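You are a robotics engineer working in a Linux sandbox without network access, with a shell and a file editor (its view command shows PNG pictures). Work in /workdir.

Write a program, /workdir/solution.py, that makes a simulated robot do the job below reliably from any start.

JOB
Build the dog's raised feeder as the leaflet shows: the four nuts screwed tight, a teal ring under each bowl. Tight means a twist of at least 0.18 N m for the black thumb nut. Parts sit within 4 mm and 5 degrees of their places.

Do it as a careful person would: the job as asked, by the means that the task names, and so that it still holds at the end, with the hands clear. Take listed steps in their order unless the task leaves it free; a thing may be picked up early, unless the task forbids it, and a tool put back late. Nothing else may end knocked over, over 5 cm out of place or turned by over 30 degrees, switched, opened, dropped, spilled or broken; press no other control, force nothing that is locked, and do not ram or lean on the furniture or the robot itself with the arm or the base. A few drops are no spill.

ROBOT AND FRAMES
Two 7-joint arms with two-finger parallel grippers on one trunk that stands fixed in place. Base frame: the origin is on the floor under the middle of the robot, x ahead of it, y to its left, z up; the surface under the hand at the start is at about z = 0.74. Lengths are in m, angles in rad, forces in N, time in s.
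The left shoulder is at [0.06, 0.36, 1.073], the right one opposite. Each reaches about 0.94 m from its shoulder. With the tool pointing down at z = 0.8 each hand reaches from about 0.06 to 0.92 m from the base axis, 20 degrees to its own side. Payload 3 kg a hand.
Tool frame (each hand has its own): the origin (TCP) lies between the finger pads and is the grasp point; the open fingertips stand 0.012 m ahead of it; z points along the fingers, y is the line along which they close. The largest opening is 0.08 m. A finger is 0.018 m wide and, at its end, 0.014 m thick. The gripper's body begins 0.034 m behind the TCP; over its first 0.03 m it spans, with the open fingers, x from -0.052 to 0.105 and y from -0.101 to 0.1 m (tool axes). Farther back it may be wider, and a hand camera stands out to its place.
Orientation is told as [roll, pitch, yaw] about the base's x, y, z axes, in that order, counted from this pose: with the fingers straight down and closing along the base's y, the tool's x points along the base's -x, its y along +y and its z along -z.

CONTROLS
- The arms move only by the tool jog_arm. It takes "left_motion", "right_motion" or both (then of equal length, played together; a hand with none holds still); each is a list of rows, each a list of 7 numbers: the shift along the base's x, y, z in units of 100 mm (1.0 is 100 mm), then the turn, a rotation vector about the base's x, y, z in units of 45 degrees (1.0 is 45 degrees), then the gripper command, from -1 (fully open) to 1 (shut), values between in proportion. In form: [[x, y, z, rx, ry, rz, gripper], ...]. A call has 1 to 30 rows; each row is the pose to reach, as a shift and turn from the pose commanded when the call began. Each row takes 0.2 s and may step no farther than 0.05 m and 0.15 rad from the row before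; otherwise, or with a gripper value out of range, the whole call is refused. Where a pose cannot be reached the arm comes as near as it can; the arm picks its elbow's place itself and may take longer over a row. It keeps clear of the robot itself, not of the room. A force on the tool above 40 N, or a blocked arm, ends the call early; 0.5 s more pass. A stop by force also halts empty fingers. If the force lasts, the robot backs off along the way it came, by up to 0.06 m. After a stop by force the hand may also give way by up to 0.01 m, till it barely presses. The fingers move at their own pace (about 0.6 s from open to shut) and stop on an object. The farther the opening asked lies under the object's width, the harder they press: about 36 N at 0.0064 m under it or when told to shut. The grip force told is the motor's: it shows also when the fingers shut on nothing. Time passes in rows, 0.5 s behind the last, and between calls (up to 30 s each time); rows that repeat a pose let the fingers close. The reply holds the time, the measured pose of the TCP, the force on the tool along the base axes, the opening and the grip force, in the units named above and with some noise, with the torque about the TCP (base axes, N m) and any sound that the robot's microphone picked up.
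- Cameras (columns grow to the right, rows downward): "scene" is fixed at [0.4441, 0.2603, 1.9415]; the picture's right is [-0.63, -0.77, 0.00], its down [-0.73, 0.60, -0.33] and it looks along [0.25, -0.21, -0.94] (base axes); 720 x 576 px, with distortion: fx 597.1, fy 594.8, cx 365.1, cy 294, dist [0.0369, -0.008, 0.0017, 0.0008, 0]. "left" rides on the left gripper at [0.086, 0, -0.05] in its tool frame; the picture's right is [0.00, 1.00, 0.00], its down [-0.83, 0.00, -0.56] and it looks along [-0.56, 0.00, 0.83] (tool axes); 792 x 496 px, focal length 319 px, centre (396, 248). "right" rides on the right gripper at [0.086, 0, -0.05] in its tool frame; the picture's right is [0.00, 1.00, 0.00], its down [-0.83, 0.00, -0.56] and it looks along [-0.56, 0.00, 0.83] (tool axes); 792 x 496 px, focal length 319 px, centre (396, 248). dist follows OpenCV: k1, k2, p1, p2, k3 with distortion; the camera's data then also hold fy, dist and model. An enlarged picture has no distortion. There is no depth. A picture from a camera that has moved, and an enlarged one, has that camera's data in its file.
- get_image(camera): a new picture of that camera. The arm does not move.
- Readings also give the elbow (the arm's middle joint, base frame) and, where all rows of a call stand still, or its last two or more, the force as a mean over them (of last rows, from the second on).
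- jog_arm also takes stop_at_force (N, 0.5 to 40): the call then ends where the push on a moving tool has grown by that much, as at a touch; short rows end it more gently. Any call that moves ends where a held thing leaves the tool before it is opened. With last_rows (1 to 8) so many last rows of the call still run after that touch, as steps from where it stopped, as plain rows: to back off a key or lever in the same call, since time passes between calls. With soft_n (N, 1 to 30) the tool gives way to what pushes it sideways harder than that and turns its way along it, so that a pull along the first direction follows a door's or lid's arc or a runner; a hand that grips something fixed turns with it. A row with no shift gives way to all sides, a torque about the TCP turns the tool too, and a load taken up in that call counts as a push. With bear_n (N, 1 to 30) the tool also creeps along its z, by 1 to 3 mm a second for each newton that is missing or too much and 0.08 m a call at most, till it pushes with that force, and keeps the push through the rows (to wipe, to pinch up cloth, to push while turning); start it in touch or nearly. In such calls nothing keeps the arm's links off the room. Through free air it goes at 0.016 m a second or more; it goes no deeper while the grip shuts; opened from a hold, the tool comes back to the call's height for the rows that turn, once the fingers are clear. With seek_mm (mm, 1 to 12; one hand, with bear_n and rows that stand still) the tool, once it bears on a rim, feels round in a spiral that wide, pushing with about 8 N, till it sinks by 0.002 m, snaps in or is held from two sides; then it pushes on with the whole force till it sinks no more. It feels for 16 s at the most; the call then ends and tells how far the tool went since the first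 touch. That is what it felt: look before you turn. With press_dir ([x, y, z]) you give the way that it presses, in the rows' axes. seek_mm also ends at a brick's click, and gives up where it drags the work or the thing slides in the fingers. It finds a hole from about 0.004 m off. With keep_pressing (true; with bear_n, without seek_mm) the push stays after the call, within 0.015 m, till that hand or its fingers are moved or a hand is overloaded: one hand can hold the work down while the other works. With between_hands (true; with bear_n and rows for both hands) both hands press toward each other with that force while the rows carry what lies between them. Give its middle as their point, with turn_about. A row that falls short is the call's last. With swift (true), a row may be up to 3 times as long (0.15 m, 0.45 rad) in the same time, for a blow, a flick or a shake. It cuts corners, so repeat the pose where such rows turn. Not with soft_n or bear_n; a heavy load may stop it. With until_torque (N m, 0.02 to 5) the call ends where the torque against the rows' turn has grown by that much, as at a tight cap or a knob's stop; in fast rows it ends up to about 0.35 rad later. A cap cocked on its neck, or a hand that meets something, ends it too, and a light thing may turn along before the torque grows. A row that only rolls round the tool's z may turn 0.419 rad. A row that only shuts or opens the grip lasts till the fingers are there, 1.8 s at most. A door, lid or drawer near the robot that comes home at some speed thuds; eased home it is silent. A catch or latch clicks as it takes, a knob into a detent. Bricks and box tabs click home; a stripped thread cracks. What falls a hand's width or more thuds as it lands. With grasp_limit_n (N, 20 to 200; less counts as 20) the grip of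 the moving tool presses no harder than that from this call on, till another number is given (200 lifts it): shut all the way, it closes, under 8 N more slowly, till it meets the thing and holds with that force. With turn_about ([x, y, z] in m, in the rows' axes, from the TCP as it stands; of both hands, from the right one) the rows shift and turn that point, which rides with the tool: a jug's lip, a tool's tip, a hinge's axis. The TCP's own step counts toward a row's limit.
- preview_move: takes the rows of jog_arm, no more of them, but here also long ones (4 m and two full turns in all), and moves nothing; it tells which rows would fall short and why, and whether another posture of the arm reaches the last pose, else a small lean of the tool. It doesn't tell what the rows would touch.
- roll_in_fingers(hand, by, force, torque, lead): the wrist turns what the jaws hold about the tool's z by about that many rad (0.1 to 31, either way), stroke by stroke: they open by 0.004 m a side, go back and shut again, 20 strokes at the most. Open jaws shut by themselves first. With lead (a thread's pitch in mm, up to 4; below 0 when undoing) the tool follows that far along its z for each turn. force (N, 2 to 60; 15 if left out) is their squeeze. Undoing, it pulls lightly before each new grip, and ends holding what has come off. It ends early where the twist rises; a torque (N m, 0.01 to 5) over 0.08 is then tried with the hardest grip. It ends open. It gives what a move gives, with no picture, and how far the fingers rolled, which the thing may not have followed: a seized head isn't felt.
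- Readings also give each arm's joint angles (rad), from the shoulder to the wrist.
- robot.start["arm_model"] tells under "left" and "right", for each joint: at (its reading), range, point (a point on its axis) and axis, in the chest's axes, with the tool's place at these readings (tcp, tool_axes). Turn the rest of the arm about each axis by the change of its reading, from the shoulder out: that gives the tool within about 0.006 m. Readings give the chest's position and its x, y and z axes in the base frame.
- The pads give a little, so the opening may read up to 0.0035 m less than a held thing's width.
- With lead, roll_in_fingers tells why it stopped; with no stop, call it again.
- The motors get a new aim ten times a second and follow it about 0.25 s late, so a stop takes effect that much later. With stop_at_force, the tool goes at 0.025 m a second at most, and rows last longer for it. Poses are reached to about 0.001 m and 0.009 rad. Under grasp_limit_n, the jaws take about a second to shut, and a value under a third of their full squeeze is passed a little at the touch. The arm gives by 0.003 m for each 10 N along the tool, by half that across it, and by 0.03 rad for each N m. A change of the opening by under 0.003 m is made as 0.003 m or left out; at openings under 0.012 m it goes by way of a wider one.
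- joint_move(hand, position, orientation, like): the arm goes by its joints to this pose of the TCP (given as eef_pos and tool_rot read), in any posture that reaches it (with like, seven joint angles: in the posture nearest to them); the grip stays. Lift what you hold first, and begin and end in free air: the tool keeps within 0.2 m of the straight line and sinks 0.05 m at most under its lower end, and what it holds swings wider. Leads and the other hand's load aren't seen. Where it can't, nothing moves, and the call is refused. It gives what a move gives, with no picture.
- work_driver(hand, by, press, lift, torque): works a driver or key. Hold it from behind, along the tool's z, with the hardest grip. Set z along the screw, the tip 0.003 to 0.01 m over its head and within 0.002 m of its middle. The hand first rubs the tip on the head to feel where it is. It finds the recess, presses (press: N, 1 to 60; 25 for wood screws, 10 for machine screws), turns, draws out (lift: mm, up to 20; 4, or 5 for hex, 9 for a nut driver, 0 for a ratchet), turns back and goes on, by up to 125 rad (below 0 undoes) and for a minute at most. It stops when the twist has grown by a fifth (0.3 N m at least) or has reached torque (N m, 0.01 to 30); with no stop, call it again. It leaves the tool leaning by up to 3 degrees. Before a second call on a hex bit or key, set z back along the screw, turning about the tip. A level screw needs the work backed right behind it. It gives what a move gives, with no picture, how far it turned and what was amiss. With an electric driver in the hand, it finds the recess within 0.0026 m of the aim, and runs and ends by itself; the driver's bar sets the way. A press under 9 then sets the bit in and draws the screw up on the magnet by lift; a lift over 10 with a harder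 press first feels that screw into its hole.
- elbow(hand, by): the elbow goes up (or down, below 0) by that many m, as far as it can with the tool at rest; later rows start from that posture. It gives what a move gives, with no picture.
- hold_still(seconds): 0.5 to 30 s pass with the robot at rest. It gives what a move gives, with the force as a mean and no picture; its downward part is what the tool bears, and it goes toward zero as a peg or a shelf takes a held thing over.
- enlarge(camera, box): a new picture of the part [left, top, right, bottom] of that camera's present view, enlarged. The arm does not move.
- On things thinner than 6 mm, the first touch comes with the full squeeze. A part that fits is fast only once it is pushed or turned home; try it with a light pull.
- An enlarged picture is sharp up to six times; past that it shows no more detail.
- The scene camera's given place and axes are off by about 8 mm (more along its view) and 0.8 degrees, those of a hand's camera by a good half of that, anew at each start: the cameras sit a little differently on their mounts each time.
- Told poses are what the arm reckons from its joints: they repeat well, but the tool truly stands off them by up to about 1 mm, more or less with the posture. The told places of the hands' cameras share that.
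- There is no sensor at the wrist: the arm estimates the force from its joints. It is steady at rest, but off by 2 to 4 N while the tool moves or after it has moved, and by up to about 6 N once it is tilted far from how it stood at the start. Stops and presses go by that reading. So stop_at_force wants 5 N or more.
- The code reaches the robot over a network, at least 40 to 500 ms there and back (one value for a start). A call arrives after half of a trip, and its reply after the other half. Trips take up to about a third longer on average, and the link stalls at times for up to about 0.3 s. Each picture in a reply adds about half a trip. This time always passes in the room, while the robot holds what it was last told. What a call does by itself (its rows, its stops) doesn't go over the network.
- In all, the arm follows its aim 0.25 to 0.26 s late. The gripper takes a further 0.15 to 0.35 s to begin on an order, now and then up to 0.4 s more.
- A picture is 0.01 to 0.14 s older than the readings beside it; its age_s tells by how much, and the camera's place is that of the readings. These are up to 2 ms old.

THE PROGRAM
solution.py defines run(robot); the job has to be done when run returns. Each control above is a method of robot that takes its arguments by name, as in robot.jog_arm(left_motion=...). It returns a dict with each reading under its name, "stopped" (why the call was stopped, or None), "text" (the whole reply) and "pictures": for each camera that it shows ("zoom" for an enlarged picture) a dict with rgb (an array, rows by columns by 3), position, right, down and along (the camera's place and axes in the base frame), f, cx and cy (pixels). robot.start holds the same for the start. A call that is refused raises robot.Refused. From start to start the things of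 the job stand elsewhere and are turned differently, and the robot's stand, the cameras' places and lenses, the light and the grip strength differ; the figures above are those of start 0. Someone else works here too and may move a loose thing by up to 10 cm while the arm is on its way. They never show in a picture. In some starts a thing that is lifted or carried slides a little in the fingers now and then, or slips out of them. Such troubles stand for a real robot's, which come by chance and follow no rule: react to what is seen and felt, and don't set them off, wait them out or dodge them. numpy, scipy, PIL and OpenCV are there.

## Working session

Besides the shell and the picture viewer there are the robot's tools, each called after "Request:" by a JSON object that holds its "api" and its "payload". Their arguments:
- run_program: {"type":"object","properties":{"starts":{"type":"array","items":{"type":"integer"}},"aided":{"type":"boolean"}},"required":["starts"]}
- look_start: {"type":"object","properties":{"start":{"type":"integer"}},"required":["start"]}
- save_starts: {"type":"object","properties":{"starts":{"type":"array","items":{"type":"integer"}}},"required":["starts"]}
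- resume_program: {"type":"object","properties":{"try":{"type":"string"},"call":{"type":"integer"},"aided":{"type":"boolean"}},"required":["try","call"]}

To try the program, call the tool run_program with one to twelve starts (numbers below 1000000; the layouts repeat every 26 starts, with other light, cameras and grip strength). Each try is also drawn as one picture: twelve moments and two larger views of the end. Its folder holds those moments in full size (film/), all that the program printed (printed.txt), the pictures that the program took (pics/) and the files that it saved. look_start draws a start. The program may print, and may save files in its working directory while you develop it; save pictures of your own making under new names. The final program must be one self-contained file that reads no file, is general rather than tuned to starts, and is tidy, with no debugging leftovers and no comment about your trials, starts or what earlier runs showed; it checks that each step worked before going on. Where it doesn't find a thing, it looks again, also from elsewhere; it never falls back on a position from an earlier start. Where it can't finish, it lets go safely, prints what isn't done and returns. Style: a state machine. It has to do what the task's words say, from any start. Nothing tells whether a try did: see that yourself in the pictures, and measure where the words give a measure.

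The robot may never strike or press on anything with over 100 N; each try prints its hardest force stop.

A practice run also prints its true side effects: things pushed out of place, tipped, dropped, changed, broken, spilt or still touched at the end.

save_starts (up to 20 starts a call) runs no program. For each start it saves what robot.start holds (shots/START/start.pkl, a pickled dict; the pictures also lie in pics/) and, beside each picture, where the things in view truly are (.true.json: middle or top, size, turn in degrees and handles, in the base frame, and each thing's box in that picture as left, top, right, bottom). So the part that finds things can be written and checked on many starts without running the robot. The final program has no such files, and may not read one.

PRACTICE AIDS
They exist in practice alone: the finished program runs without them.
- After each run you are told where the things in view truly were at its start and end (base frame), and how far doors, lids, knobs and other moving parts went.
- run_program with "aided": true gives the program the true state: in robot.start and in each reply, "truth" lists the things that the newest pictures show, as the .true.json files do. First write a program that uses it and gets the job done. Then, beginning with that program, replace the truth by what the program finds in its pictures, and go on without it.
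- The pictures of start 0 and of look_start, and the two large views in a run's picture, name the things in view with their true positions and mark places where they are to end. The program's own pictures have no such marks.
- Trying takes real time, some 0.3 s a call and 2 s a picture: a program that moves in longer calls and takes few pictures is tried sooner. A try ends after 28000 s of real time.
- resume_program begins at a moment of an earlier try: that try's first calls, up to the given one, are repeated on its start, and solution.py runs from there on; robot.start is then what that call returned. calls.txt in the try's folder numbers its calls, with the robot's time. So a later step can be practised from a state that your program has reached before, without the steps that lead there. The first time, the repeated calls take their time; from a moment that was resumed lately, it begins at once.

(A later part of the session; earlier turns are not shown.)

```bash
cd /workdir/dev && cat src/d_plan.py src/d_scan.py
```

```text
# ---------------------------------------------------------------- room and reach

@dataclass(eq=False)
class Part:
    kind: Kind
    pose: np.ndarray
    seat: int = None  # which of its kind's seats it is in
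    tight: bool = False


def columns(parts):
    """The room that the parts take, as upright columns with rounded corners:
    rows of x, y, heading, half length, half width, corner radius, top."""
    rows = []
    for part in parts:
        kind, pose = part.kind, part.pose
        top, way = carry(pose, kind.body)[:, 2].max(), heading(pose)
        if kind.slab:
            rows.append((*at(pose)[:2], way, *kind.body[-1, :2], 0, top))
        else:
            x, y = pose[:2, 2] * kind.body[:, 2].max()
            rows.append((*at(pose)[:2], np.arctan2(y, x), np.hypot(x, y), 0, kind.radius, top))
        if kind is BASE:
            rows += [(x, y, 0, 0, 0, 4 * MM, z) for x, y, z in carry(pose, ROD_TIPS)]
        if kind is PARTS_BOARD:
            rows += [(x, y, way, 7 * MM, 0.092, 0, z) for x, y, z in carry(pose, RISERS)]
    return np.reshape(rows, (-1, 7))


def beside(points, column):
    """The level distance of points from a column; below zero inside it."""
    x, y, way, length, width, radius, _ = column
    spot = (points[..., 0] - x + 1j * (points[..., 1] - y)) * np.exp(-1j * way)
    return corner_distance(abs(spot.real) - length, abs(spot.imag) - width) - radius


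def corner_distance(a, b):
    return np.hypot(np.maximum(a, 0), np.maximum(b, 0)) + np.minimum(np.maximum(a, b), 0)


def ground(points, obstacles):
    """The height of what lies under each point."""
    level = np.full(points.shape[:-1], TABLE)
    for column in obstacles:
        level = np.where(beside(points, column) < 0, np.maximum(level, column[-1]), level)
    return level


def clearance(points, radii, obstacles, enough=30 * MM):
    """For each set of balls, its least distance from the obstacles. The height of a bare point
    (a fingertip) is well known, and so counts three times."""
    worth, bottoms = np.where(radii > 0, 1, 3), points[..., 2] - radii
    least = np.minimum(((points[..., 2] - TABLE) * worth - radii).min(1), enough)
    for column in obstacles:
        sets, balls = np.nonzero((bottoms < column[-1] + enough) & (least[:, None] > 3 * MM))
        near = points[sets, balls]
        distance = corner_distance(beside(near, column), (near[:, 2] - column[-1]) * worth[balls])
        np.minimum.at(least, sets, distance - radii[balls])
    return least


def balls(x, y, z, radius):
    """Balls (x, y, z, radius) that fill a box given in mm."""
    middles = [span(low + radius, high - radius, 1.2 * radius) for low, high in (x, y, z)]
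    return MM * grid(*middles, [radius])


HAND = np.concatenate([
    balls((-24, 24), (-104, 104), (-64, -32), 10), balls((-32, 32), (-104, 104), (-112, -58), 17),
    balls((-55, -26), (-20, 20), (-83, -40), 8), balls((72, 110), (-23, 23), (-83, -45), 19),
    balls((25, 85), (-14, 14), (-96, -68), 14), balls((-30, 30), (-100, 100), (-160, -100), 30),
    balls((-46, 46), (-46, 46), (-290, -90), 46)])
FINGER = MM * np.array([(x, y, z) for x in (-9, 0, 9) for y, z in (
    (0, 12), (7, 12), (14, 12), (15, 3), (16, -6), (22, -14), (27, -22), (29, -30))])
SHOULDERS = {"left": np.array([0.06, 0.36, 1.073]), "right": np.array([0.06, -0.36, 1.073])}
SIDES = {"left": 1, "right": -1}


WRIST = MM * np.array([(0, y, 0, 52) for y in (-80, -55, -30, -5)] + [(0, 20, 0, 42)]
                      + [(x, -90, 0, 36) for x in (-50, -80, -110, -140)])


def wrist(hand, tools):
    """The wrist's pose at these poses of the tool: x leads away from the shoulder, y along its joint."""
    along = tools[:, :3, 2]
    flange = at(tools) - 0.207 * along
    joint = unit(np.cross(flange - SHOULDERS[hand], along))
    place = flange - 0.088 * np.cross(along, joint)
    way = unit(place - SHOULDERS[hand])
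    return frame(place, np.stack([way, joint, np.cross(way, joint)], -1))


def hand_clearance(hand, tools, opening, obstacles):
    fingers = np.concatenate(both_fingers(FINGER, opening))
    points = [carry(tools, np.r_[HAND[:, :3], fingers]), carry(wrist(hand, tools), WRIST[:, :3])]
    return clearance(np.concatenate(points, 1), np.r_[HAND[:, 3], 0 * fingers[:, 0], WRIST[:, 3]], obstacles)


def coordinates(hand, tools):
    """Tool poses as place, swing of the fingers away from straight down, roll about them as the
    wrist counts it, and the bearing from the shoulder."""
    along, out = tools[..., :3, 2], at(tools) - SHOULDERS[hand]
    swing = unit(np.cross(-Z, along)) * np.arccos(np.clip(-along[..., 2:], -1, 1))
    bearing, middle = np.arctan2(out[..., 1], out[..., 0]), -45 * DEG * SIDES[hand]
    roll = wrapped(heading(inv(turn(swing)) @ tools @ DOWN) - bearing - middle) + middle
    return at(tools), swing, roll, bearing


def strain(hand, tools):
    """How near the arm comes to its limits at each pose; infinite beyond them."""
    wrists = wrist(hand, tools)
    length, way = norm(at(wrists) - SHOULDERS[hand], axis=1), wrists[:, :3, 0]
    elbow = np.arccos(np.clip((length ** 2 + 0.0475) / (0.786 * length), -1, 1))
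    bend = np.arccos(np.clip((way * tools[:, :3, 2]).sum(1), -1, 1)) - elbow + 21 * DEG
    roll = SIDES[hand] * coordinates(hand, tools)[2]
    slack = np.array([(0.7205 - length) / (10 * MM), bend / (12 * DEG),
                      (164 * DEG - abs(roll + 45 * DEG)) / (30 * DEG), -tools[:, 2, 2] / 0.2 - 2])
    cost = (np.maximum(slack, 0.1) ** -2).sum(0) + 0.1 * abs(roll)
    return np.where((slack > 0.3).all(0), cost, np.inf)


def easiest(hand, tools, extra, opening, obstacles):
    """The index and cost of the tool pose that is best for reach, for room and for an extra cost."""
    floor = extra + (strain(hand, tools) + strain(hand, shifted(tools, 0.08 * Z))) / 2
    best, least = 0, np.inf
    nearby = [column for column in obstacles if beside(at(tools[0]), column) < 0.28]
    for some in np.array_split(np.argsort(floor), len(tools) // 32 + 1):
        some = some[floor[some] < least]
        if not len(some):
            break
        room = hand_clearance(hand, tools[some], opening, nearby)
        cost = floor[some] + np.where(room > 3 * MM, (12 * MM / np.maximum(room, MM)) ** 2, np.inf)
        if cost.min() < least:
            best, least = some[cost.argmin()], cost.min()
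    return best, least


# ---------------------------------------------------------------- plans

UPRIGHT_REACH = 0.79
RAISES = MM * np.array([0, 2, 4, 6, 8])


@dataclass(eq=False)
class Transfer:
    """One hand takes a part and puts it down at a target."""
    cost: float
    hand: str
    part: Part
    pick: np.ndarray    # the tool's pose
    hold: np.ndarray    # the part's pose in the tool's frame
    put: np.ndarray     # the tool's pose
    target: Part
    misses: int = 0

    @property
    def onto_rods(self):
        return self.target.seat is not None and self.part.kind in (LEG, PLATE, NUT)


def squared(pose):
    """The pose of a round part, spun about its axis till its y is level."""
    axis = pose[:3, 2]
    level = unit(np.cross(Z, axis) if abs(axis[2]) < 0.999 else np.cross(axis, X))
    return frame(at(pose), np.c_[np.cross(level, axis), level, axis])


def cheapest(plans):
    return min(filter(None, plans), key=lambda plan: plan.cost, default=None)


@dataclass(eq=False)
class Bench:
    """What is known of the things on the table, and how to move them."""
    parts: list = field(default_factory=list)
    spoiled: list = field(default_factory=list)  # poses of the tool that led to trouble

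    def loose(self, *kinds):
        return [part for part in self.parts if part.kind in kinds and part.seat is None]

    def seated(self, *kinds):
        return [part for part in self.parts if part.kind in kinds and part.seat is not None]

    def missing(self, kind):
        return kind.count - len(self.loose(kind) + self.seated(kind))

    @property
    def base(self):
        return self.loose(BASE)[0]

    def free_seats(self, kind):
        taken = [part.seat for part in self.seated(kind)]
        return [Part(kind, self.base.pose @ frame(place), seat)
                for seat, place in enumerate(kind.seats) if seat not in taken]

    def obstacles(self, without=None):
        return columns([part for part in self.parts if part is not without])

    def changed(self, old, new):
        return Bench([part for part in self.parts if part is not old] + [new], self.spoiled)

    def move_base(self, pose):
        change = pose @ inv(self.base.pose)
        for part in [self.base, *self.seated(*ORDER)]:
            part.pose = change @ part.pose

    def shortfall(self):
        """How far the base has to come nearer for a hand to stand upright over each rod."""
        tips = carry(self.base.pose, ROD_TIPS)
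        limits = [x + np.sqrt(np.maximum(UPRIGHT_REACH ** 2 - (tips[:, 1] - y) ** 2, 0))
                  for x, y, _ in SHOULDERS.values()]
        distance = (tips[:, 0] - np.max(limits, 0)).max()
        return distance if distance > 6 * MM else 0.0

    def drawn_base(self):
        return Part(BASE, shifted(self.base.pose, -self.shortfall() * X))

    def in_the_way(self, part):
        return beside(carry(part.pose, part.kind.body), columns([self.drawn_base()])[0]).min() < 8 * MM

    def with_top_on(self):
        """The bench as it will be when the base is near and carries the legs and the top."""
        later = Bench(self.loose(PARTS_BOARD, BOWL_BOARD, NUT, RING, BOWL) + [self.drawn_base()])
        later.parts += [seat for kind in (LEG, PLATE, NUT) for seat in later.free_seats(kind)]
        return later

    def wariness(self, tools):
        """An extra cost for poses like those that led to trouble."""
        return sum(4.0 * (norm(at(tools) - at(bad), axis=1) < 0.02) * (norm(tools - bad, axis=(1, 2)) < 0.3)
                   for bad in self.spoiled)

    def takings(self, part, grips):
        """The ways to take a part, the simplest grips first: the grip's cost, the whole cost,
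        the hand, the tool's pose and the part's pose in the tool's frame."""
        kind, obstacles = part.kind, self.obstacles(part)
        twins = (part.pose if kind.slab else squared(part.pose)) @ kind.twins
        shorts, ups = grid([0, 8 * MM], RAISES[:2] if kind is RING else RAISES).T[..., None, None]
        for (price, grip), hand in itertools.product(grips, HANDS):
            poses = twins[abs((twins @ grip)[:, 2, 1] - grip[2, 1]) < 0.2]
            picks = flat(shifted(poses @ grip, ups * Z - shorts * (poses @ grip)[:, :3, 2] * [1, 1, 0]))
            extra = np.repeat(ups / (10 * MM) + shorts / (5 * MM), len(poses)) + self.wariness(picks)
            best, cost = easiest(hand, picks, extra, kind.opening, obstacles)
            if np.isfinite(cost):
                yield price, price + cost, hand, picks[best], inv(picks[best]) @ poses[best % len(poses)]

    def giving(self, hand, part, hold, target, near, loyalty=0.1):
        """The cost and the tool's pose for putting a held part at its target, rolled little from near."""
        kind = part.kind
        drops = RAISES / 2 + MM if target.seat is None else kind.drop + RAISES * (5 if kind is LEG else 1)
        puts = flat(shifted(target.pose @ kind.twins @ inv(hold), drops[:, None, None] * Z))
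        rolling = abs(coordinates(hand, puts)[2] - coordinates(hand, near)[2])
        dropping = np.arange(len(drops)) * (0.5 if kind is LEG else 2)
        extra = np.repeat(dropping, len(kind.twins)) + loyalty * rolling + self.wariness(puts)
        best, cost = easiest(hand, puts, extra, kind.opening, self.obstacles(part))
        return cost, puts[best]

    def transfers(self, part, targets, slack=np.inf):
        """For each target the best way to move the part there, or None; it stops looking when
        no grip is left that could come within the slack of the best way of all."""
        plans, costs = [None] * len(targets), np.full(len(targets), np.inf)
        for price, taking, hand, pick, hold in self.takings(part, part.kind.grips):
            if price + 1 > min(costs.max(), costs.min() + slack):
                break
            for index in np.flatnonzero(taking + 0.5 < costs):
                giving, put = self.giving(hand, part, hold, targets[index], pick)
                if taking + giving < costs[index]:
                    costs[index] = taking + giving
                    plans[index] = Transfer(costs[index], hand, part, pick, hold, put, targets[index])
        return plans

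    def handy(self, part):
        """Whether the part is easy to take, also with a hand that leans to reach far."""
        leaning = [grip for grip in part.kind.grips if np.isclose(grip[0], 1)]
        return any(cost < 4.5 for _, cost, *_ in self.takings(part, leaning))

    def mounting(self, kind):
        """The easiest transfer of the best pairing of loose parts and free seats."""
        seats = self.free_seats(kind)
        table = [self.transfers(part, seats) for part in self.loose(kind)]
        pairings = ([plans[seat] for plans, seat in zip(table, order)]
                    for order in itertools.permutations(range(len(seats)), len(table)))
        return cheapest(min(pairings, key=lambda plans: sum(min(p.cost, 50) if p else 60 for p in plans)))

    def spots(self, part, later, count):
        """The roomiest places on each board to put a part down, now and for later."""
        things, found = np.r_[self.obstacles(part), later.obstacles(part)], []
        for board in self.loose(PARTS_BOARD, BOWL_BOARD):
            inner = board.kind.body[-1, :2] - 0.7 * part.kind.radius - 12 * MM
            points = carry(board.pose, grid(*(span(-half, half, 6 * MM) for half in inner), [0]))
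            room = np.min([beside(points, thing) - 0.5 * (thing[-1] - BOARD) - part.kind.radius
                           for thing in things if thing[-1] > BOARD + 4 * MM], 0)
            merit = np.minimum(room, 25 * MM) - 0.05 * abs(points[:, 0] - 0.68)
            for _ in range(count):
                best = np.where(room > 0, merit, -1).argmax()
                found += [points[best]] * bool(room[best] > 0)
                room[norm(points - points[best], axis=1) < 30 * MM] = 0
        return found

    def parking(self, part, later):
        """A transfer to a place where the part will be easy to take later."""
        targets = [Part(part.kind, frame(spot) @ part.kind.stances[0]) for spot in self.spots(part, later, 8)]
        targets = [target for target in targets if later.changed(part, target).handy(target)]
        return cheapest(self.transfers(part, targets, slack=0)) if targets else None

    def relaying(self, part):
        """A transfer to a place or stance from which the part can go on toward a seat."""
        kind, plans = part.kind, []
        stances = [stance for stance in kind.stances[::-2].tolist() + [kind.stances[0]] if stance[2][2] > -0.5]
        targets = [Part(kind, frame(spot) @ stance) for spot in self.spots(part, self, 3) for stance in stances]
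        firsts = sorted(filter(None, self.transfers(part, targets) if targets else ()), key=lambda plan: plan.cost)
        for first in firsts:
            if len(plans) < 4:
                onward = cheapest(self.changed(part, first.target).transfers(first.target, self.free_seats(kind), 0))
                plans += [replace(first, cost=first.cost + onward.cost)] if onward else []
        return cheapest(plans)

    def next_transfer(self):
        """The transfer to do next. Nuts that the base or the top would get in the way of move first."""
        kind = next(kind for kind in ORDER if self.free_seats(kind))
        plans = []
        if kind in (LEG, PLATE):
            later = self.with_top_on()
            plans = [self.parking(nut, later) for nut in self.loose(NUT) if not later.handy(nut)]
        if kind is not PLATE or not any(plans) and not self.shortfall():
            plans.append(self.mounting(kind))
        plan = cheapest(plans)
        if self.shortfall() and kind in (LEG, PLATE):
            blocked = any(map(self.in_the_way, self.loose(LEG, NUT)))
            if plan is None and kind is LEG and blocked:
                return cheapest(map(self.relaying, filter(self.in_the_way, self.loose(LEG))))
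            return plan if plan and (blocked or plan.cost < 4) else None
        return plan or cheapest(map(self.relaying, self.loose(kind)))


# ---------------------------------------------------------------- taking stock

AREA = (0.53, 1.0), (-0.58, 0.66)


def levelled(kind, pose, floor):
    """The pose made to rest squarely on the floor, as far as it nearly does."""
    stance = kind.stances[abs(lean(kind.stances) - lean(pose)).argmin()]
    error, place = lean(stance) - lean(pose), at(pose).copy()
    if abs(error) > (10 if kind.small else 1.2) * DEG:
        return pose
    if abs(floor + at(stance)[2] - place[2]) < 4 * MM:
        place[2] = floor + at(stance)[2]
    return frame(place) @ turn(unit(np.cross(Z, pose[:3, 2])), error) @ frame(axes=pose[:3, :3])


def floors(kind, bench, points):
    """The height of the ground that a thing of this kind would rest on at each point."""
    if kind.slab:
        return np.full(len(points), BOARD if kind is PLATE else TABLE)
    level = ground(points, columns([part for part in bench.parts if part.kind.slab]))
    return level if kind.small else np.maximum(level, BOARD)


def find_loose(kind, bench, views, known):
    """Adds to the bench the loose things of a kind: first where they were, then anywhere."""
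    def add(pose):
        bench.parts.append(Part(kind, levelled(kind, pose, floors(kind, bench, at(pose)[None])[0])))

    def apart(places):
        others = [part for part in bench.parts if part.kind is kind]
        return np.all([norm(places - at(part.pose), axis=-1) > 1.5 * kind.radius for part in others], 0)

    for memory in known.loose(kind) + known.seated(kind):
        pose, score = settle(kind, memory.pose, views)
        if bench.missing(kind) and score > kind.sure + 0.05 and apart(at(pose)):
            add(pose)
            cover(views, kind, pose)
    if bench.missing(kind):
        places = grid(*(span(*limits, kind.step) for limits in AREA), [0])
        places[:, 2] = floors(kind, bench, places)
        if kind is PLATE:
            places = np.r_[places, places - 13 * MM * Z]
        solid = (BASE, PARTS_BOARD) if kind.slab else (BOWL, LEG, NUT, kind)
        for column in columns(bench.loose(*solid) + bench.seated(*solid)):
            places = places[beside(places, column) > 10 * MM]
        for pose, _ in search(kind, views, places, bench.missing(kind), kind.sure):
            add(pose)


def find_frame(known, views):
    """A bench with the base, and with the top and the legs under it if the top is on."""
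    bench = Bench([], known.spoiled)
    if len(known.seated(LEG)) == LEG.count:
        bare = [view.copy() for view in views]
        for part in known.seated(NUT, RING, BOWL):
            cover(bare, part.kind, part.pose)
        tops = [settle(PLATE, known.base.pose @ frame(PLATE.seats[0]), bare)]
        if tops[0][1] < FAINT and known.seated(PLATE):
            places = grid(*(span(*limits, PLATE.step) for limits in AREA), [PLATE_TOP - 24 * MM])
            tops = search(PLATE, [view.copy() for view in views], places, 1, FAINT)
        for pose, score in tops:
            if score > FAINT and abs(at(pose)[2] - PLATE_TOP) < 4 * MM and lean(pose) < 2 * DEG:
                yaw = heading(known.base.pose) + wrapped(2 * (heading(pose) - heading(known.base.pose))) / 2
                bench.parts = [Part(BASE, frame((*at(pose)[:2], BASE_TOP)) @ turn(Z, yaw))]
                bench.parts += bench.free_seats(LEG) + bench.free_seats(PLATE)
                cover(views, PLATE, pose)
                return bench
    find_loose(BASE, bench, views, known)
    return bench


def recognise(known, views):
    """A new bench from the pictures, helped by what was known before."""
    bench = find_frame(known, views)
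    if not bench.parts:
        return bench
    for kind in (BOWL, RING, NUT) if bench.seated(PLATE) else (LEG,):
        for seat in bench.free_seats(kind):
            was = next((part for part in known.seated(kind) if part.seat == seat.seat), None)
            hidden = kind is RING and any(bowl.seat == seat.seat for bowl in bench.seated(BOWL))
            if was and (hidden or was.tight) or find_seated(kind, seat.pose, views) is not None:
                bench.parts.append(replace(seat, tight=bool(was and was.tight)))
                cover(views, kind, seat.pose)
    for kind in (PLATE, BOWL, RING, PARTS_BOARD, BOWL_BOARD, LEG, NUT):
        find_loose(kind, bench, views, known)
    return bench
```

```bash
cd /workdir/dev && cat src/e_rig.py src/f_job.py
```

```text
# ---------------------------------------------------------------- the robot

OPEN, SHUT = 0.08, 0.0
FINGER_WHITE = np.concatenate(both_fingers(MM * grid([9], span(11.5, 13, 0.5), span(-4, 7, 1)), OPEN))


class Trouble(Exception):
    """A step did not go as planned."""


def between(hand, start, goal, shares):
    """Poses on the straight way, rolling the way round that the wrist allows."""
    a, b = (np.r_[place, swing, roll + bearing]
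            for place, swing, roll, bearing in (coordinates(hand, pose) for pose in (start, goal)))
    steps = a + np.outer(shares, b - a)
    return frame(steps[:, :3]) @ turn(steps[:, 3:6]) @ turn(Z, steps[:, 6]) @ DOWN


def steps_needed(hand, start, goal, speed):
    way = between(hand, start, goal, span(0, 1, 0.1))
    turning = max(norm(turn_between(a, b)) for a, b in zip(way, way[1:])) / 0.1
    return max(norm(at(goal) - at(start)) / (0.2 * speed), turning / 0.14)


def eased(steps):
    """Shares of the way that start and end gently and grow by 1 / steps at most."""
    for count in itertools.count(1):
        sizes = np.minimum(0.4 * np.minimum(np.arange(count, 0, -1), np.arange(1, count + 1)), 1)
        if sizes.sum() >= steps:
            return np.cumsum(sizes) / sizes.sum()


class Rig:
    """Both arms with their cameras."""

    def __init__(self, robot):
        self.robot, self.now = robot, robot.start
        self.aim = {hand: self.tool(hand) for hand in HANDS}
        self.jaws = dict.fromkeys(HANDS, OPEN)
        self.lenses = {}

    def read(self, hand, what):
        return np.asarray(self.now[f"{hand}_{what}"], float)

    def tool(self, hand):
        axes = Rotation.from_euler("xyz", self.read(hand, "tool_rot")).as_matrix()
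        return frame(self.read(hand, "eef_pos"), axes) @ DOWN

    def rows(self, hand, poses):
        start, twist, rows = self.aim[hand], np.zeros(3), []
        for pose in poses:
            short = turn_between(start, pose)
            twist = min(short, short - 2 * np.pi * unit(short), key=lambda way: norm(way - twist))
            shift, jaws = at(pose) - at(start), 1 - 2 * self.jaws[hand] / OPEN
            rows.append([*map(float, np.r_[shift / 0.1, twist / (45 * DEG), jaws])])
        return rows

    def act(self, control, aims, **arguments):
        """Runs a control and keeps track of the poses commanded. Returns why it stopped, if it did."""
        self.now = getattr(self.robot, control)(**arguments)
        stopped = self.now["stopped"]
        for hand, aim in aims.items():
            tool = self.tool(hand)
            arrived = norm(at(tool) - at(aim)) < 2.5 * MM and norm(turn_between(aim, tool)) < 0.025
            self.aim[hand] = between(hand, aim, tool, [0.3])[0] if arrived and not stopped else tool
        return stopped

    def jog(self, paths, **options):
        rows = {f"{hand}_motion": self.rows(hand, path) for hand, path in paths.items()}
        return self.act("jog_arm", {hand: path[-1] for hand, path in paths.items()}, **rows, **options)

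    def move(self, goals, speed=0.24, **options):
        """Takes hands straight to their goals. Returns whether a touch that was watched for ended it."""
        shares = eased(max(steps_needed(hand, self.aim[hand], goal, speed) for hand, goal in goals.items()))
        paths = {hand: between(hand, self.aim[hand], goal, shares) for hand, goal in goals.items()}
        for first in range(0, len(shares), 30):
            stopped = self.jog({hand: path[first:first + 30] for hand, path in paths.items()}, **options)
            if stopped and "as much as was asked" in stopped:
                return True
            if stopped:
                raise Trouble(stopped)
        return False

    def grip(self, hands, opening):
        self.jaws.update(dict.fromkeys(hands, opening))
        self.jog({hand: [self.aim[hand]] for hand in hands})

    def screw(self, hand, torque):
        """Turns the nut between the fingers down its thread. Returns whether the twist was reached."""
        for _ in range(5):
            self.now = self.robot.roll_in_fingers(hand=hand, by=31, force=15, torque=torque, lead=1.25)
            self.aim[hand], self.jaws[hand] = self.tool(hand), NUT.opening
            if self.now["stopped"]:
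                return "rose to the torque" in self.now["stopped"]
        return False

    def unwind(self, hand, goal):
        """Goes to an upright pose nearby, and back to the arm's posture at the start."""
        self.act("joint_move", {hand: goal}, hand=hand, position=at(goal).tolist(),
                 orientation=[0, 0, float(heading(goal @ DOWN))], like=list(self.robot.start[f"{hand}_joint angles"]))

    def view(self, hand, picture):
        view = View(picture, *self.lenses[hand])
        for corners in np.concatenate(both_fingers(FINGER_BLOCKS, self.read(hand, "width"))):
            view.hide(carry(view.tool, corners))
        return view

    def look(self, hand):
        return self.view(hand, self.robot.get_image(camera=hand)["pictures"][hand])

    def enlarge(self, hand, view, points, border=10):
        """An enlarged picture of the part of the hand's present view that holds these points."""
        pixels = view.project(points)
        low, high = pixels.min(0) - border, pixels.max(0) + border
        size = view.size * np.clip(((high - low) / view.size).max(), 1 / 6, 1)
        corner = np.clip((low + high - size) / 2, 0, view.size - size)
        box = [int(value) for value in (*corner, *(corner + size))]
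        return self.robot.enlarge(camera=hand, box=box)["pictures"]["zoom"]

    def calibrate(self, hand):
        """Finds how the hand's camera sits and its colour cast, from its open fingers."""
        view = View(self.robot.get_image(camera=hand)["pictures"][hand])
        mount, _ = find_mount([view], OPEN)
        view.eye = view.tool @ mount
        zooms = [View(self.enlarge(hand, view, carry(view.tool, edges.reshape(-1, 3))))
                 for edges in both_fingers(FINGER_EDGES, OPEN)]
        mount, found = find_mount(zooms + [view], OPEN, mount)
        view.eye = view.tool @ mount
        self.lenses[hand] = mount, np.median(sample(view.tint(), view.project(carry(view.tool, FINGER_WHITE))), 0)
        return found


# ---------------------------------------------------------------- the job

CRUISE = 0.96
TIGHT = 0.4  # N m, as the wrist reckons it
PATIENCE = 14


def station(x, y, z, tilt=0, yaw=0):
    return frame((x, y, z)) @ turn(Z, yaw * DEG) @ turn(Y, -tilt * DEG) @ DOWN


REST = {"left": station(0.45, 0.48, 1.08), "right": station(0.45, -0.48, 1.08)}
# Where the left and the right hand look from: at first, then from nearer, then from the sides.
TOURS = [[(station(0.56, 0.25, 1.05), station(0.56, -0.25, 1.05)),
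          (station(0.68, 0.15, 1.06, -10), station(0.68, -0.42, 1.06, -10)),
          (station(0.68, 0.45, 1.06, -10), station(0.68, -0.12, 1.06, -10)),
          (station(0.80, 0.30, 1.00, 8), station(0.78, -0.25, 1.00, 8))],
         [(station(x, y, 0.98, tilt), station(x, y - 0.55, 0.98, tilt))
          for x, tilt in ((0.62, -15), (0.74, 0)) for y in (0.08, 0.28, 0.48)],
         [(station(x, 0.4, 0.98, 0, -90), station(x, -0.3, 0.98, 0, 90)) for x in (0.6, 0.8)]]


class State(Enum):
    CALIBRATE = auto()
    SURVEY = auto()
    DECIDE = auto()
    DRAW_NEAR = auto()
    FETCH = auto()
    CARRY = auto()
    LOWER = auto()
    RELEASE = auto()
    TIGHTEN = auto()
    RECOVER = auto()
    FINISH = auto()


def above(pose, height=CRUISE):
    return shifted(pose, (height - at(pose)[2]) * Z)


class Job:
    """The state machine: each state is a method that returns the next state."""

    def __init__(self, robot):
        self.rig, self.bench = Rig(robot), Bench()
        self.plan, self.carrying = None, False
        self.troubles, self.surveyed = 0, False

    def run(self):
        state = State.CALIBRATE
        while state:
            try:
                state = getattr(self, state.name.lower())()
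            except (Trouble, self.rig.robot.Refused) as trouble:
                print(f"{state.name.lower()}: {trouble}")
                self.troubles += 1
                if state is State.FINISH or self.troubles > PATIENCE + 2:
                    break
                state = State.RECOVER
        for item in self.undone():
            print("Not done:", item)

    def undone(self):
        """What is still to do, in words."""
        counts = [(kind.count - len(self.bench.seated(kind)), f"{kind.name}(s) not in place") for kind in ORDER]
        counts.append((sum(not nut.tight for nut in self.bench.seated(NUT)), "nut(s) not tight"))
        return [f"{count} {what}" for count, what in counts if count]

    # ------------------------------------------------------------ moving and looking

    def rise(self, hands, speed=0.2):
        goals = {hand: above(self.rig.aim[hand]) for hand in hands if at(self.rig.aim[hand])[2] < CRUISE - 5 * MM}
        if goals:
            self.rig.move(goals, speed)

    def travel(self, hand, goal, speed=0.24):
        """Takes a hand over everything to a pose, the other hand out of its way."""
        self.rise(HANDS)
        other = HANDS[hand == "left"]
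        if norm(at(self.rig.aim[other]) - at(REST[other])) > 0.02:
            self.rig.move({other: REST[other]})
        self.rig.move({hand: above(goal, max(at(goal)[2], CRUISE))}, speed)
        if at(goal)[2] < CRUISE:
            self.rig.move({hand: goal}, 0.15)

    def feel(self, goals, speed=0.025, force=9):
        """Lowers hands till they arrive or touch something. Returns how far from its goal the worst is."""
        self.rig.move(goals, speed, stop_at_force=force)
        return max(norm(at(self.rig.tool(hand)) - at(goal)) for hand, goal in goals.items())

    def views(self, hand, part, details=()):
        """A picture, and enlarged ones of the part if it is small and of each further set of points."""
        view = self.rig.look(hand)
        details = [carry(part.pose, 1.5 * part.kind.body), *details] if part.kind.small else details
        return [view] + [self.rig.view(hand, self.rig.enlarge(hand, view, points)) for points in details]

    def cover_all(self, views, *but):
        for part in self.bench.parts:
            if part not in but:
                cover(views, part.kind, part.pose)

    def track_part(self, hand, part):
        """Fits a loose part anew from close by. Returns how it has moved."""
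        kind, old = part.kind, part.pose
        views = self.views(hand, part)
        self.cover_all(views, part)
        pose, score = settle(kind, old, views, firm=True)
        if score < (0.33 if kind is LEG else 0.45):
            self.bench.spoiled.append(self.plan.pick)
            raise Trouble(f"the {kind.name} is not where it was")
        part.pose = levelled(kind, pose, floors(kind, self.bench, at(pose)[None])[0])
        return part.pose @ inv(old)

    def track_frame(self, views, *but):
        """Fits the base, or the top if it is on, anew. Returns how it has moved."""
        old, slab = self.bench.base.pose, (self.bench.seated(PLATE) or [self.bench.base])[0]
        self.cover_all(views, slab, *but)
        freedom = [5 * MM, 5 * MM, 0.5 * MM, 0.1 * DEG, 0.1 * DEG, 1.5 * DEG]
        pose, rough = fit(slab.kind.shape, slab.pose, views[:1], freedom, MM * np.array([7, 5, 3, 2]))
        pose, fine = fit(WITH_RODS[slab.kind], pose, views, freedom, MM * np.array([2.5, 1.5, 1, 0.6]))
        if max(rough, fine) < 0.28:
            raise Trouble(f"the {slab.kind.name} is not where it was")
        self.bench.move_base(frame((*at(pose)[:2], BASE_TOP)) @ turn(Z, heading(pose)))
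        return self.bench.base.pose @ inv(old)

    def rod_ends(self, seats):
        return [tip + drum(14 * MM, -20 * MM, 8 * MM) for tip in carry(self.bench.base.pose, ROD_TIPS[seats])]

    # ------------------------------------------------------------ states

    def calibrate(self):
        for hand in HANDS:
            for pose in (station(0.6, SIDES[hand] * 0.25, 1.0), station(0.7, SIDES[hand] * 0.3, 1.0), None):
                if self.rig.calibrate(hand) > 0.6 or pose is None:
                    break
                self.rig.move({hand: pose})
        return State.SURVEY

    def survey(self):
        """Finds every part; where one is missing, looks again from elsewhere."""
        pictures, self.rig.jaws = [], dict.fromkeys(HANDS, OPEN)
        for tour in TOURS:
            for poses in tour:
                self.rig.move(dict(zip(HANDS, poses)))
                pictures += [self.rig.look(hand) for hand in HANDS]
            bench = recognise(self.bench, [picture.copy() for picture in pictures])
            if not any(map(bench.missing, (PARTS_BOARD, BOWL_BOARD, BASE, *ORDER))):
                break
        missing = [kind.name for kind in (BASE, *ORDER) if bench.missing(kind)]
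        if missing:
            print("Not found:", ", ".join(missing))
            return State.FINISH
        self.bench, self.surveyed = bench, True
        return State.DECIDE

    def decide(self):
        self.plan = None
        if not self.undone():
            return State.FINISH if self.surveyed else State.SURVEY
        surveyed, self.surveyed = self.surveyed, False
        if not all(nut.tight for nut in self.bench.seated(NUT)):
            return State.TIGHTEN
        self.plan = self.bench.next_transfer()
        if self.plan:
            return State.FETCH
        if self.bench.shortfall():
            return State.DRAW_NEAR
        if not surveyed:
            return State.SURVEY
        print("The next part is out of the hands' reach.")
        return State.FINISH

    def draw_near(self):
        """Both hands draw the base toward the robot by its near rods."""
        def holds():
            tips = carry(self.bench.base.pose, ROD_TIPS[[0, 2]])
            return {hand: station(x, y, z - 10 * MM) for hand, (x, y, z) in zip(HANDS, tips)}

        self.rise(HANDS)
        self.rig.grip(HANDS, LEG.opening)
        self.rig.move({hand: above(pose) for hand, pose in holds().items()})
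        self.track_frame([self.rig.look(hand) for hand in HANDS])
        self.rig.move({hand: shifted(pose, 0.03 * Z) for hand, pose in holds().items()}, 0.15)
        if self.feel(holds()) > 4 * MM:
            raise Trouble("something is in the fingers' way")
        self.rig.grip(HANDS, SHUT)
        if any(abs(self.rig.read(hand, "width") - 7 * MM) > 4 * MM for hand in HANDS):
            raise Trouble("a hand missed its rod")
        drawn = self.bench.drawn_base().pose
        self.rig.move({hand: drawn @ inv(self.bench.base.pose) @ self.rig.aim[hand] for hand in HANDS}, 0.02)
        self.bench.move_base(drawn)
        self.rig.grip(HANDS, LEG.opening)
        self.rise(HANDS)
        self.track_frame([self.rig.look(hand) for hand in HANDS])
        return State.DECIDE

    def fetch(self):
        """Looks at the part from close by, takes it and lifts it."""
        plan, rig = self.plan, self.rig
        hand, kind = plan.hand, plan.part.kind
        rig.jaws[hand] = kind.opening
        self.travel(hand, shifted(plan.pick, (0.13 if kind is PLATE else 0.06) * Z))
        moved = self.track_part(hand, plan.part)
        plan.pick = moved @ plan.pick
        rig.move({hand: shifted(plan.pick, 0.04 * Z)}, 0.1)
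        if self.feel({hand: plan.pick}) > 3 * MM:
            self.bench.spoiled.append(plan.pick)
            raise Trouble(f"the hand did not get to the {kind.name}")
        rig.grip([hand], SHUT)
        if not max(kind.width - 4 * MM, 1.5 * MM) < rig.read(hand, "width") < kind.width + 4 * MM:
            self.bench.spoiled.append(plan.pick)
            raise Trouble(f"the fingers missed the {kind.name}")
        self.carrying = True
        self.rise([hand], 0.12)
        return State.CARRY

    def carry(self):
        """Brings the part over its target, and measures both there."""
        plan = self.plan
        hand, kind, target = plan.hand, plan.part.kind, plan.target
        self.travel(hand, self.hover(ROD_TIP + 0.03), 0.24 if kind.small else 0.15)
        rods = self.rod_ends([1, 3] if kind is PLATE else [target.seat]) if plan.onto_rods else []
        views = self.views(hand, Part(kind, self.rig.tool(hand) @ plan.hold), rods)
        plan.hold = find_hold(kind, plan.hold, views, 0.03 if plan.misses else 0.2)
        cover(views, kind, views[0].tool @ plan.hold)
        if target.seat is not None:
            target.pose = self.track_frame(views, plan.part) @ target.pose
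        cost, plan.put = self.bench.giving(hand, plan.part, plan.hold, target, plan.put, loyalty=2)
        if np.isinf(cost):
            raise Trouble(f"the {kind.name} sits too badly in the fingers")
        return State.LOWER

    def hover(self, height):
        """The tool's pose over the target with the held part's lowest point at this height."""
        plan = self.plan
        lowest = carry(plan.put @ plan.hold, plan.part.kind.body)[:, 2].min()
        return shifted(plan.put, (height - lowest) * Z)

    def lower(self):
        """Lowers the part to its target. If it does not get there, it is lifted for a new look."""
        plan, rig, hand = self.plan, self.rig, self.plan.hand
        rig.move({hand: self.hover(ROD_TIP + 0.02)}, 0.1)
        if plan.onto_rods:
            rig.move({hand: self.hover(ROD_TIP + 4 * MM)}, 0.05)
            arrived = self.thread(self.hover(ROD_TIP - 7 * MM), 0.007, 7, 1) and self.thread(plan.put, 0.02, 10, 2)
        else:
            rig.move({hand: shifted(plan.put, min(0.025, at(rig.aim[hand])[2] - at(plan.put)[2]) * Z)}, 0.1)
            arrived = self.feel({hand: plan.put}, 0.02, 12) < 4 * MM
        if arrived:
            return State.RELEASE
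        plan.misses += 1
        if plan.misses == 3:
            self.bench.spoiled.append(plan.put)
            raise Trouble(f"the {plan.part.kind.name} does not go into its place")
        self.rise([hand], 0.05)
        return State.CARRY

    def thread(self, goal, speed, force, tries):
        """Takes the part down its rods to a pose's height. Where it catches, the hand feels round
        for the way on. Returns whether it got there."""
        rig, hand, height = self.rig, self.plan.hand, at(goal)[2]
        for _ in range(tries):
            if at(rig.aim[hand])[2] > height and self.feel({hand: above(rig.aim[hand], height)}, speed, force) > 3 * MM:
                rig.jog({hand: [rig.aim[hand]] * 3}, bear_n=force + 2, seek_mm=4, press_dir=[0, 0, -1])
            if at(rig.tool(hand))[2] < height + 3 * MM:
                return True
        return False

    def release(self):
        """Lets the part go, draws back, and checks that it sits where it should."""
        plan = self.plan
        hand, kind, target = plan.hand, plan.part.kind, plan.target
        self.carrying = False
        self.rig.grip([hand], kind.opening)
        self.bench = self.bench.changed(plan.part, target)
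        self.rise([hand], 0.15)
        if target.seat is None:
            self.track_part(hand, target)
        else:
            views = self.views(hand, target)
            self.track_frame([view.copy() for view in views[:1]])
            self.cover_all(views, target)
            if find_seated(kind, target.pose, views) is None:
                raise Trouble(f"the {kind.name} does not sit in its place")
        return State.DECIDE

    def tighten(self):
        """Screws a nut down with an upright hand, till the twist is reached."""
        nut, rig = next(nut for nut in self.bench.seated(NUT) if not nut.tight), self.rig
        hand = min(HANDS, key=lambda hand: norm(at(nut.pose) - SHOULDERS[hand]))
        bearing = coordinates(hand, nut.pose)[3]
        rig.jaws[hand] = NUT.opening
        self.travel(hand, station(*at(nut.pose)[:2], 0.92, 0, bearing / DEG))
        views = self.views(hand, nut)
        self.track_frame([views[0].copy()])
        pose = find_seated(NUT, nut.pose, views)
        if pose is None:
            raise Trouble("the nut is not on its rod")
        grasp = station(*at(nut.pose)[:2], np.clip(at(pose)[2], 0.851, 0.858) + 6 * MM, 0, bearing / DEG)
        rig.move({hand: shifted(grasp, 0.025 * Z)}, 0.1)
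        if self.feel({hand: grasp}) > 3 * MM:
            raise Trouble("the hand did not get to the nut")
        twisted = rig.screw(hand, TIGHT)
        rig.grip([hand], NUT.opening)
        self.rise([hand])
        rig.unwind(hand, station(*at(nut.pose)[:2], CRUISE + 0.02, 0, bearing / DEG))
        rig.move({hand: shifted(grasp, 0.06 * Z)}, 0.15)
        views = self.views(hand, nut)
        self.track_frame([views[0].copy()])
        pose = find_seated(NUT, nut.pose, views)
        if not twisted or pose is None or at(pose)[2] > 0.8545:
            raise Trouble("the nut is not tight")
        nut.tight = True
        return State.DECIDE

    def recover(self):
        """Sets down what is still held where it came from, and frees both hands."""
        rig, plan = self.rig, self.plan
        carrying, self.carrying = self.carrying, False
        if carrying and rig.read(plan.hand, "width") > 1.5 * MM:
            self.travel(plan.hand, shifted(plan.pick, 0.05 * Z), 0.12)
            self.feel({plan.hand: shifted(plan.pick, 2 * MM * Z)})
        rig.jaws = {hand: max(opening, LEG.opening) for hand, opening in rig.jaws.items()}
        rig.jog({hand: [rig.aim[hand]] for hand in HANDS})
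        self.rise(HANDS, 0.1)
        return State.SURVEY if self.troubles < PATIENCE else State.FINISH

    def finish(self):
        self.rise(HANDS)
        self.rig.move(REST)


def run(robot):
    Job(robot).run()
```

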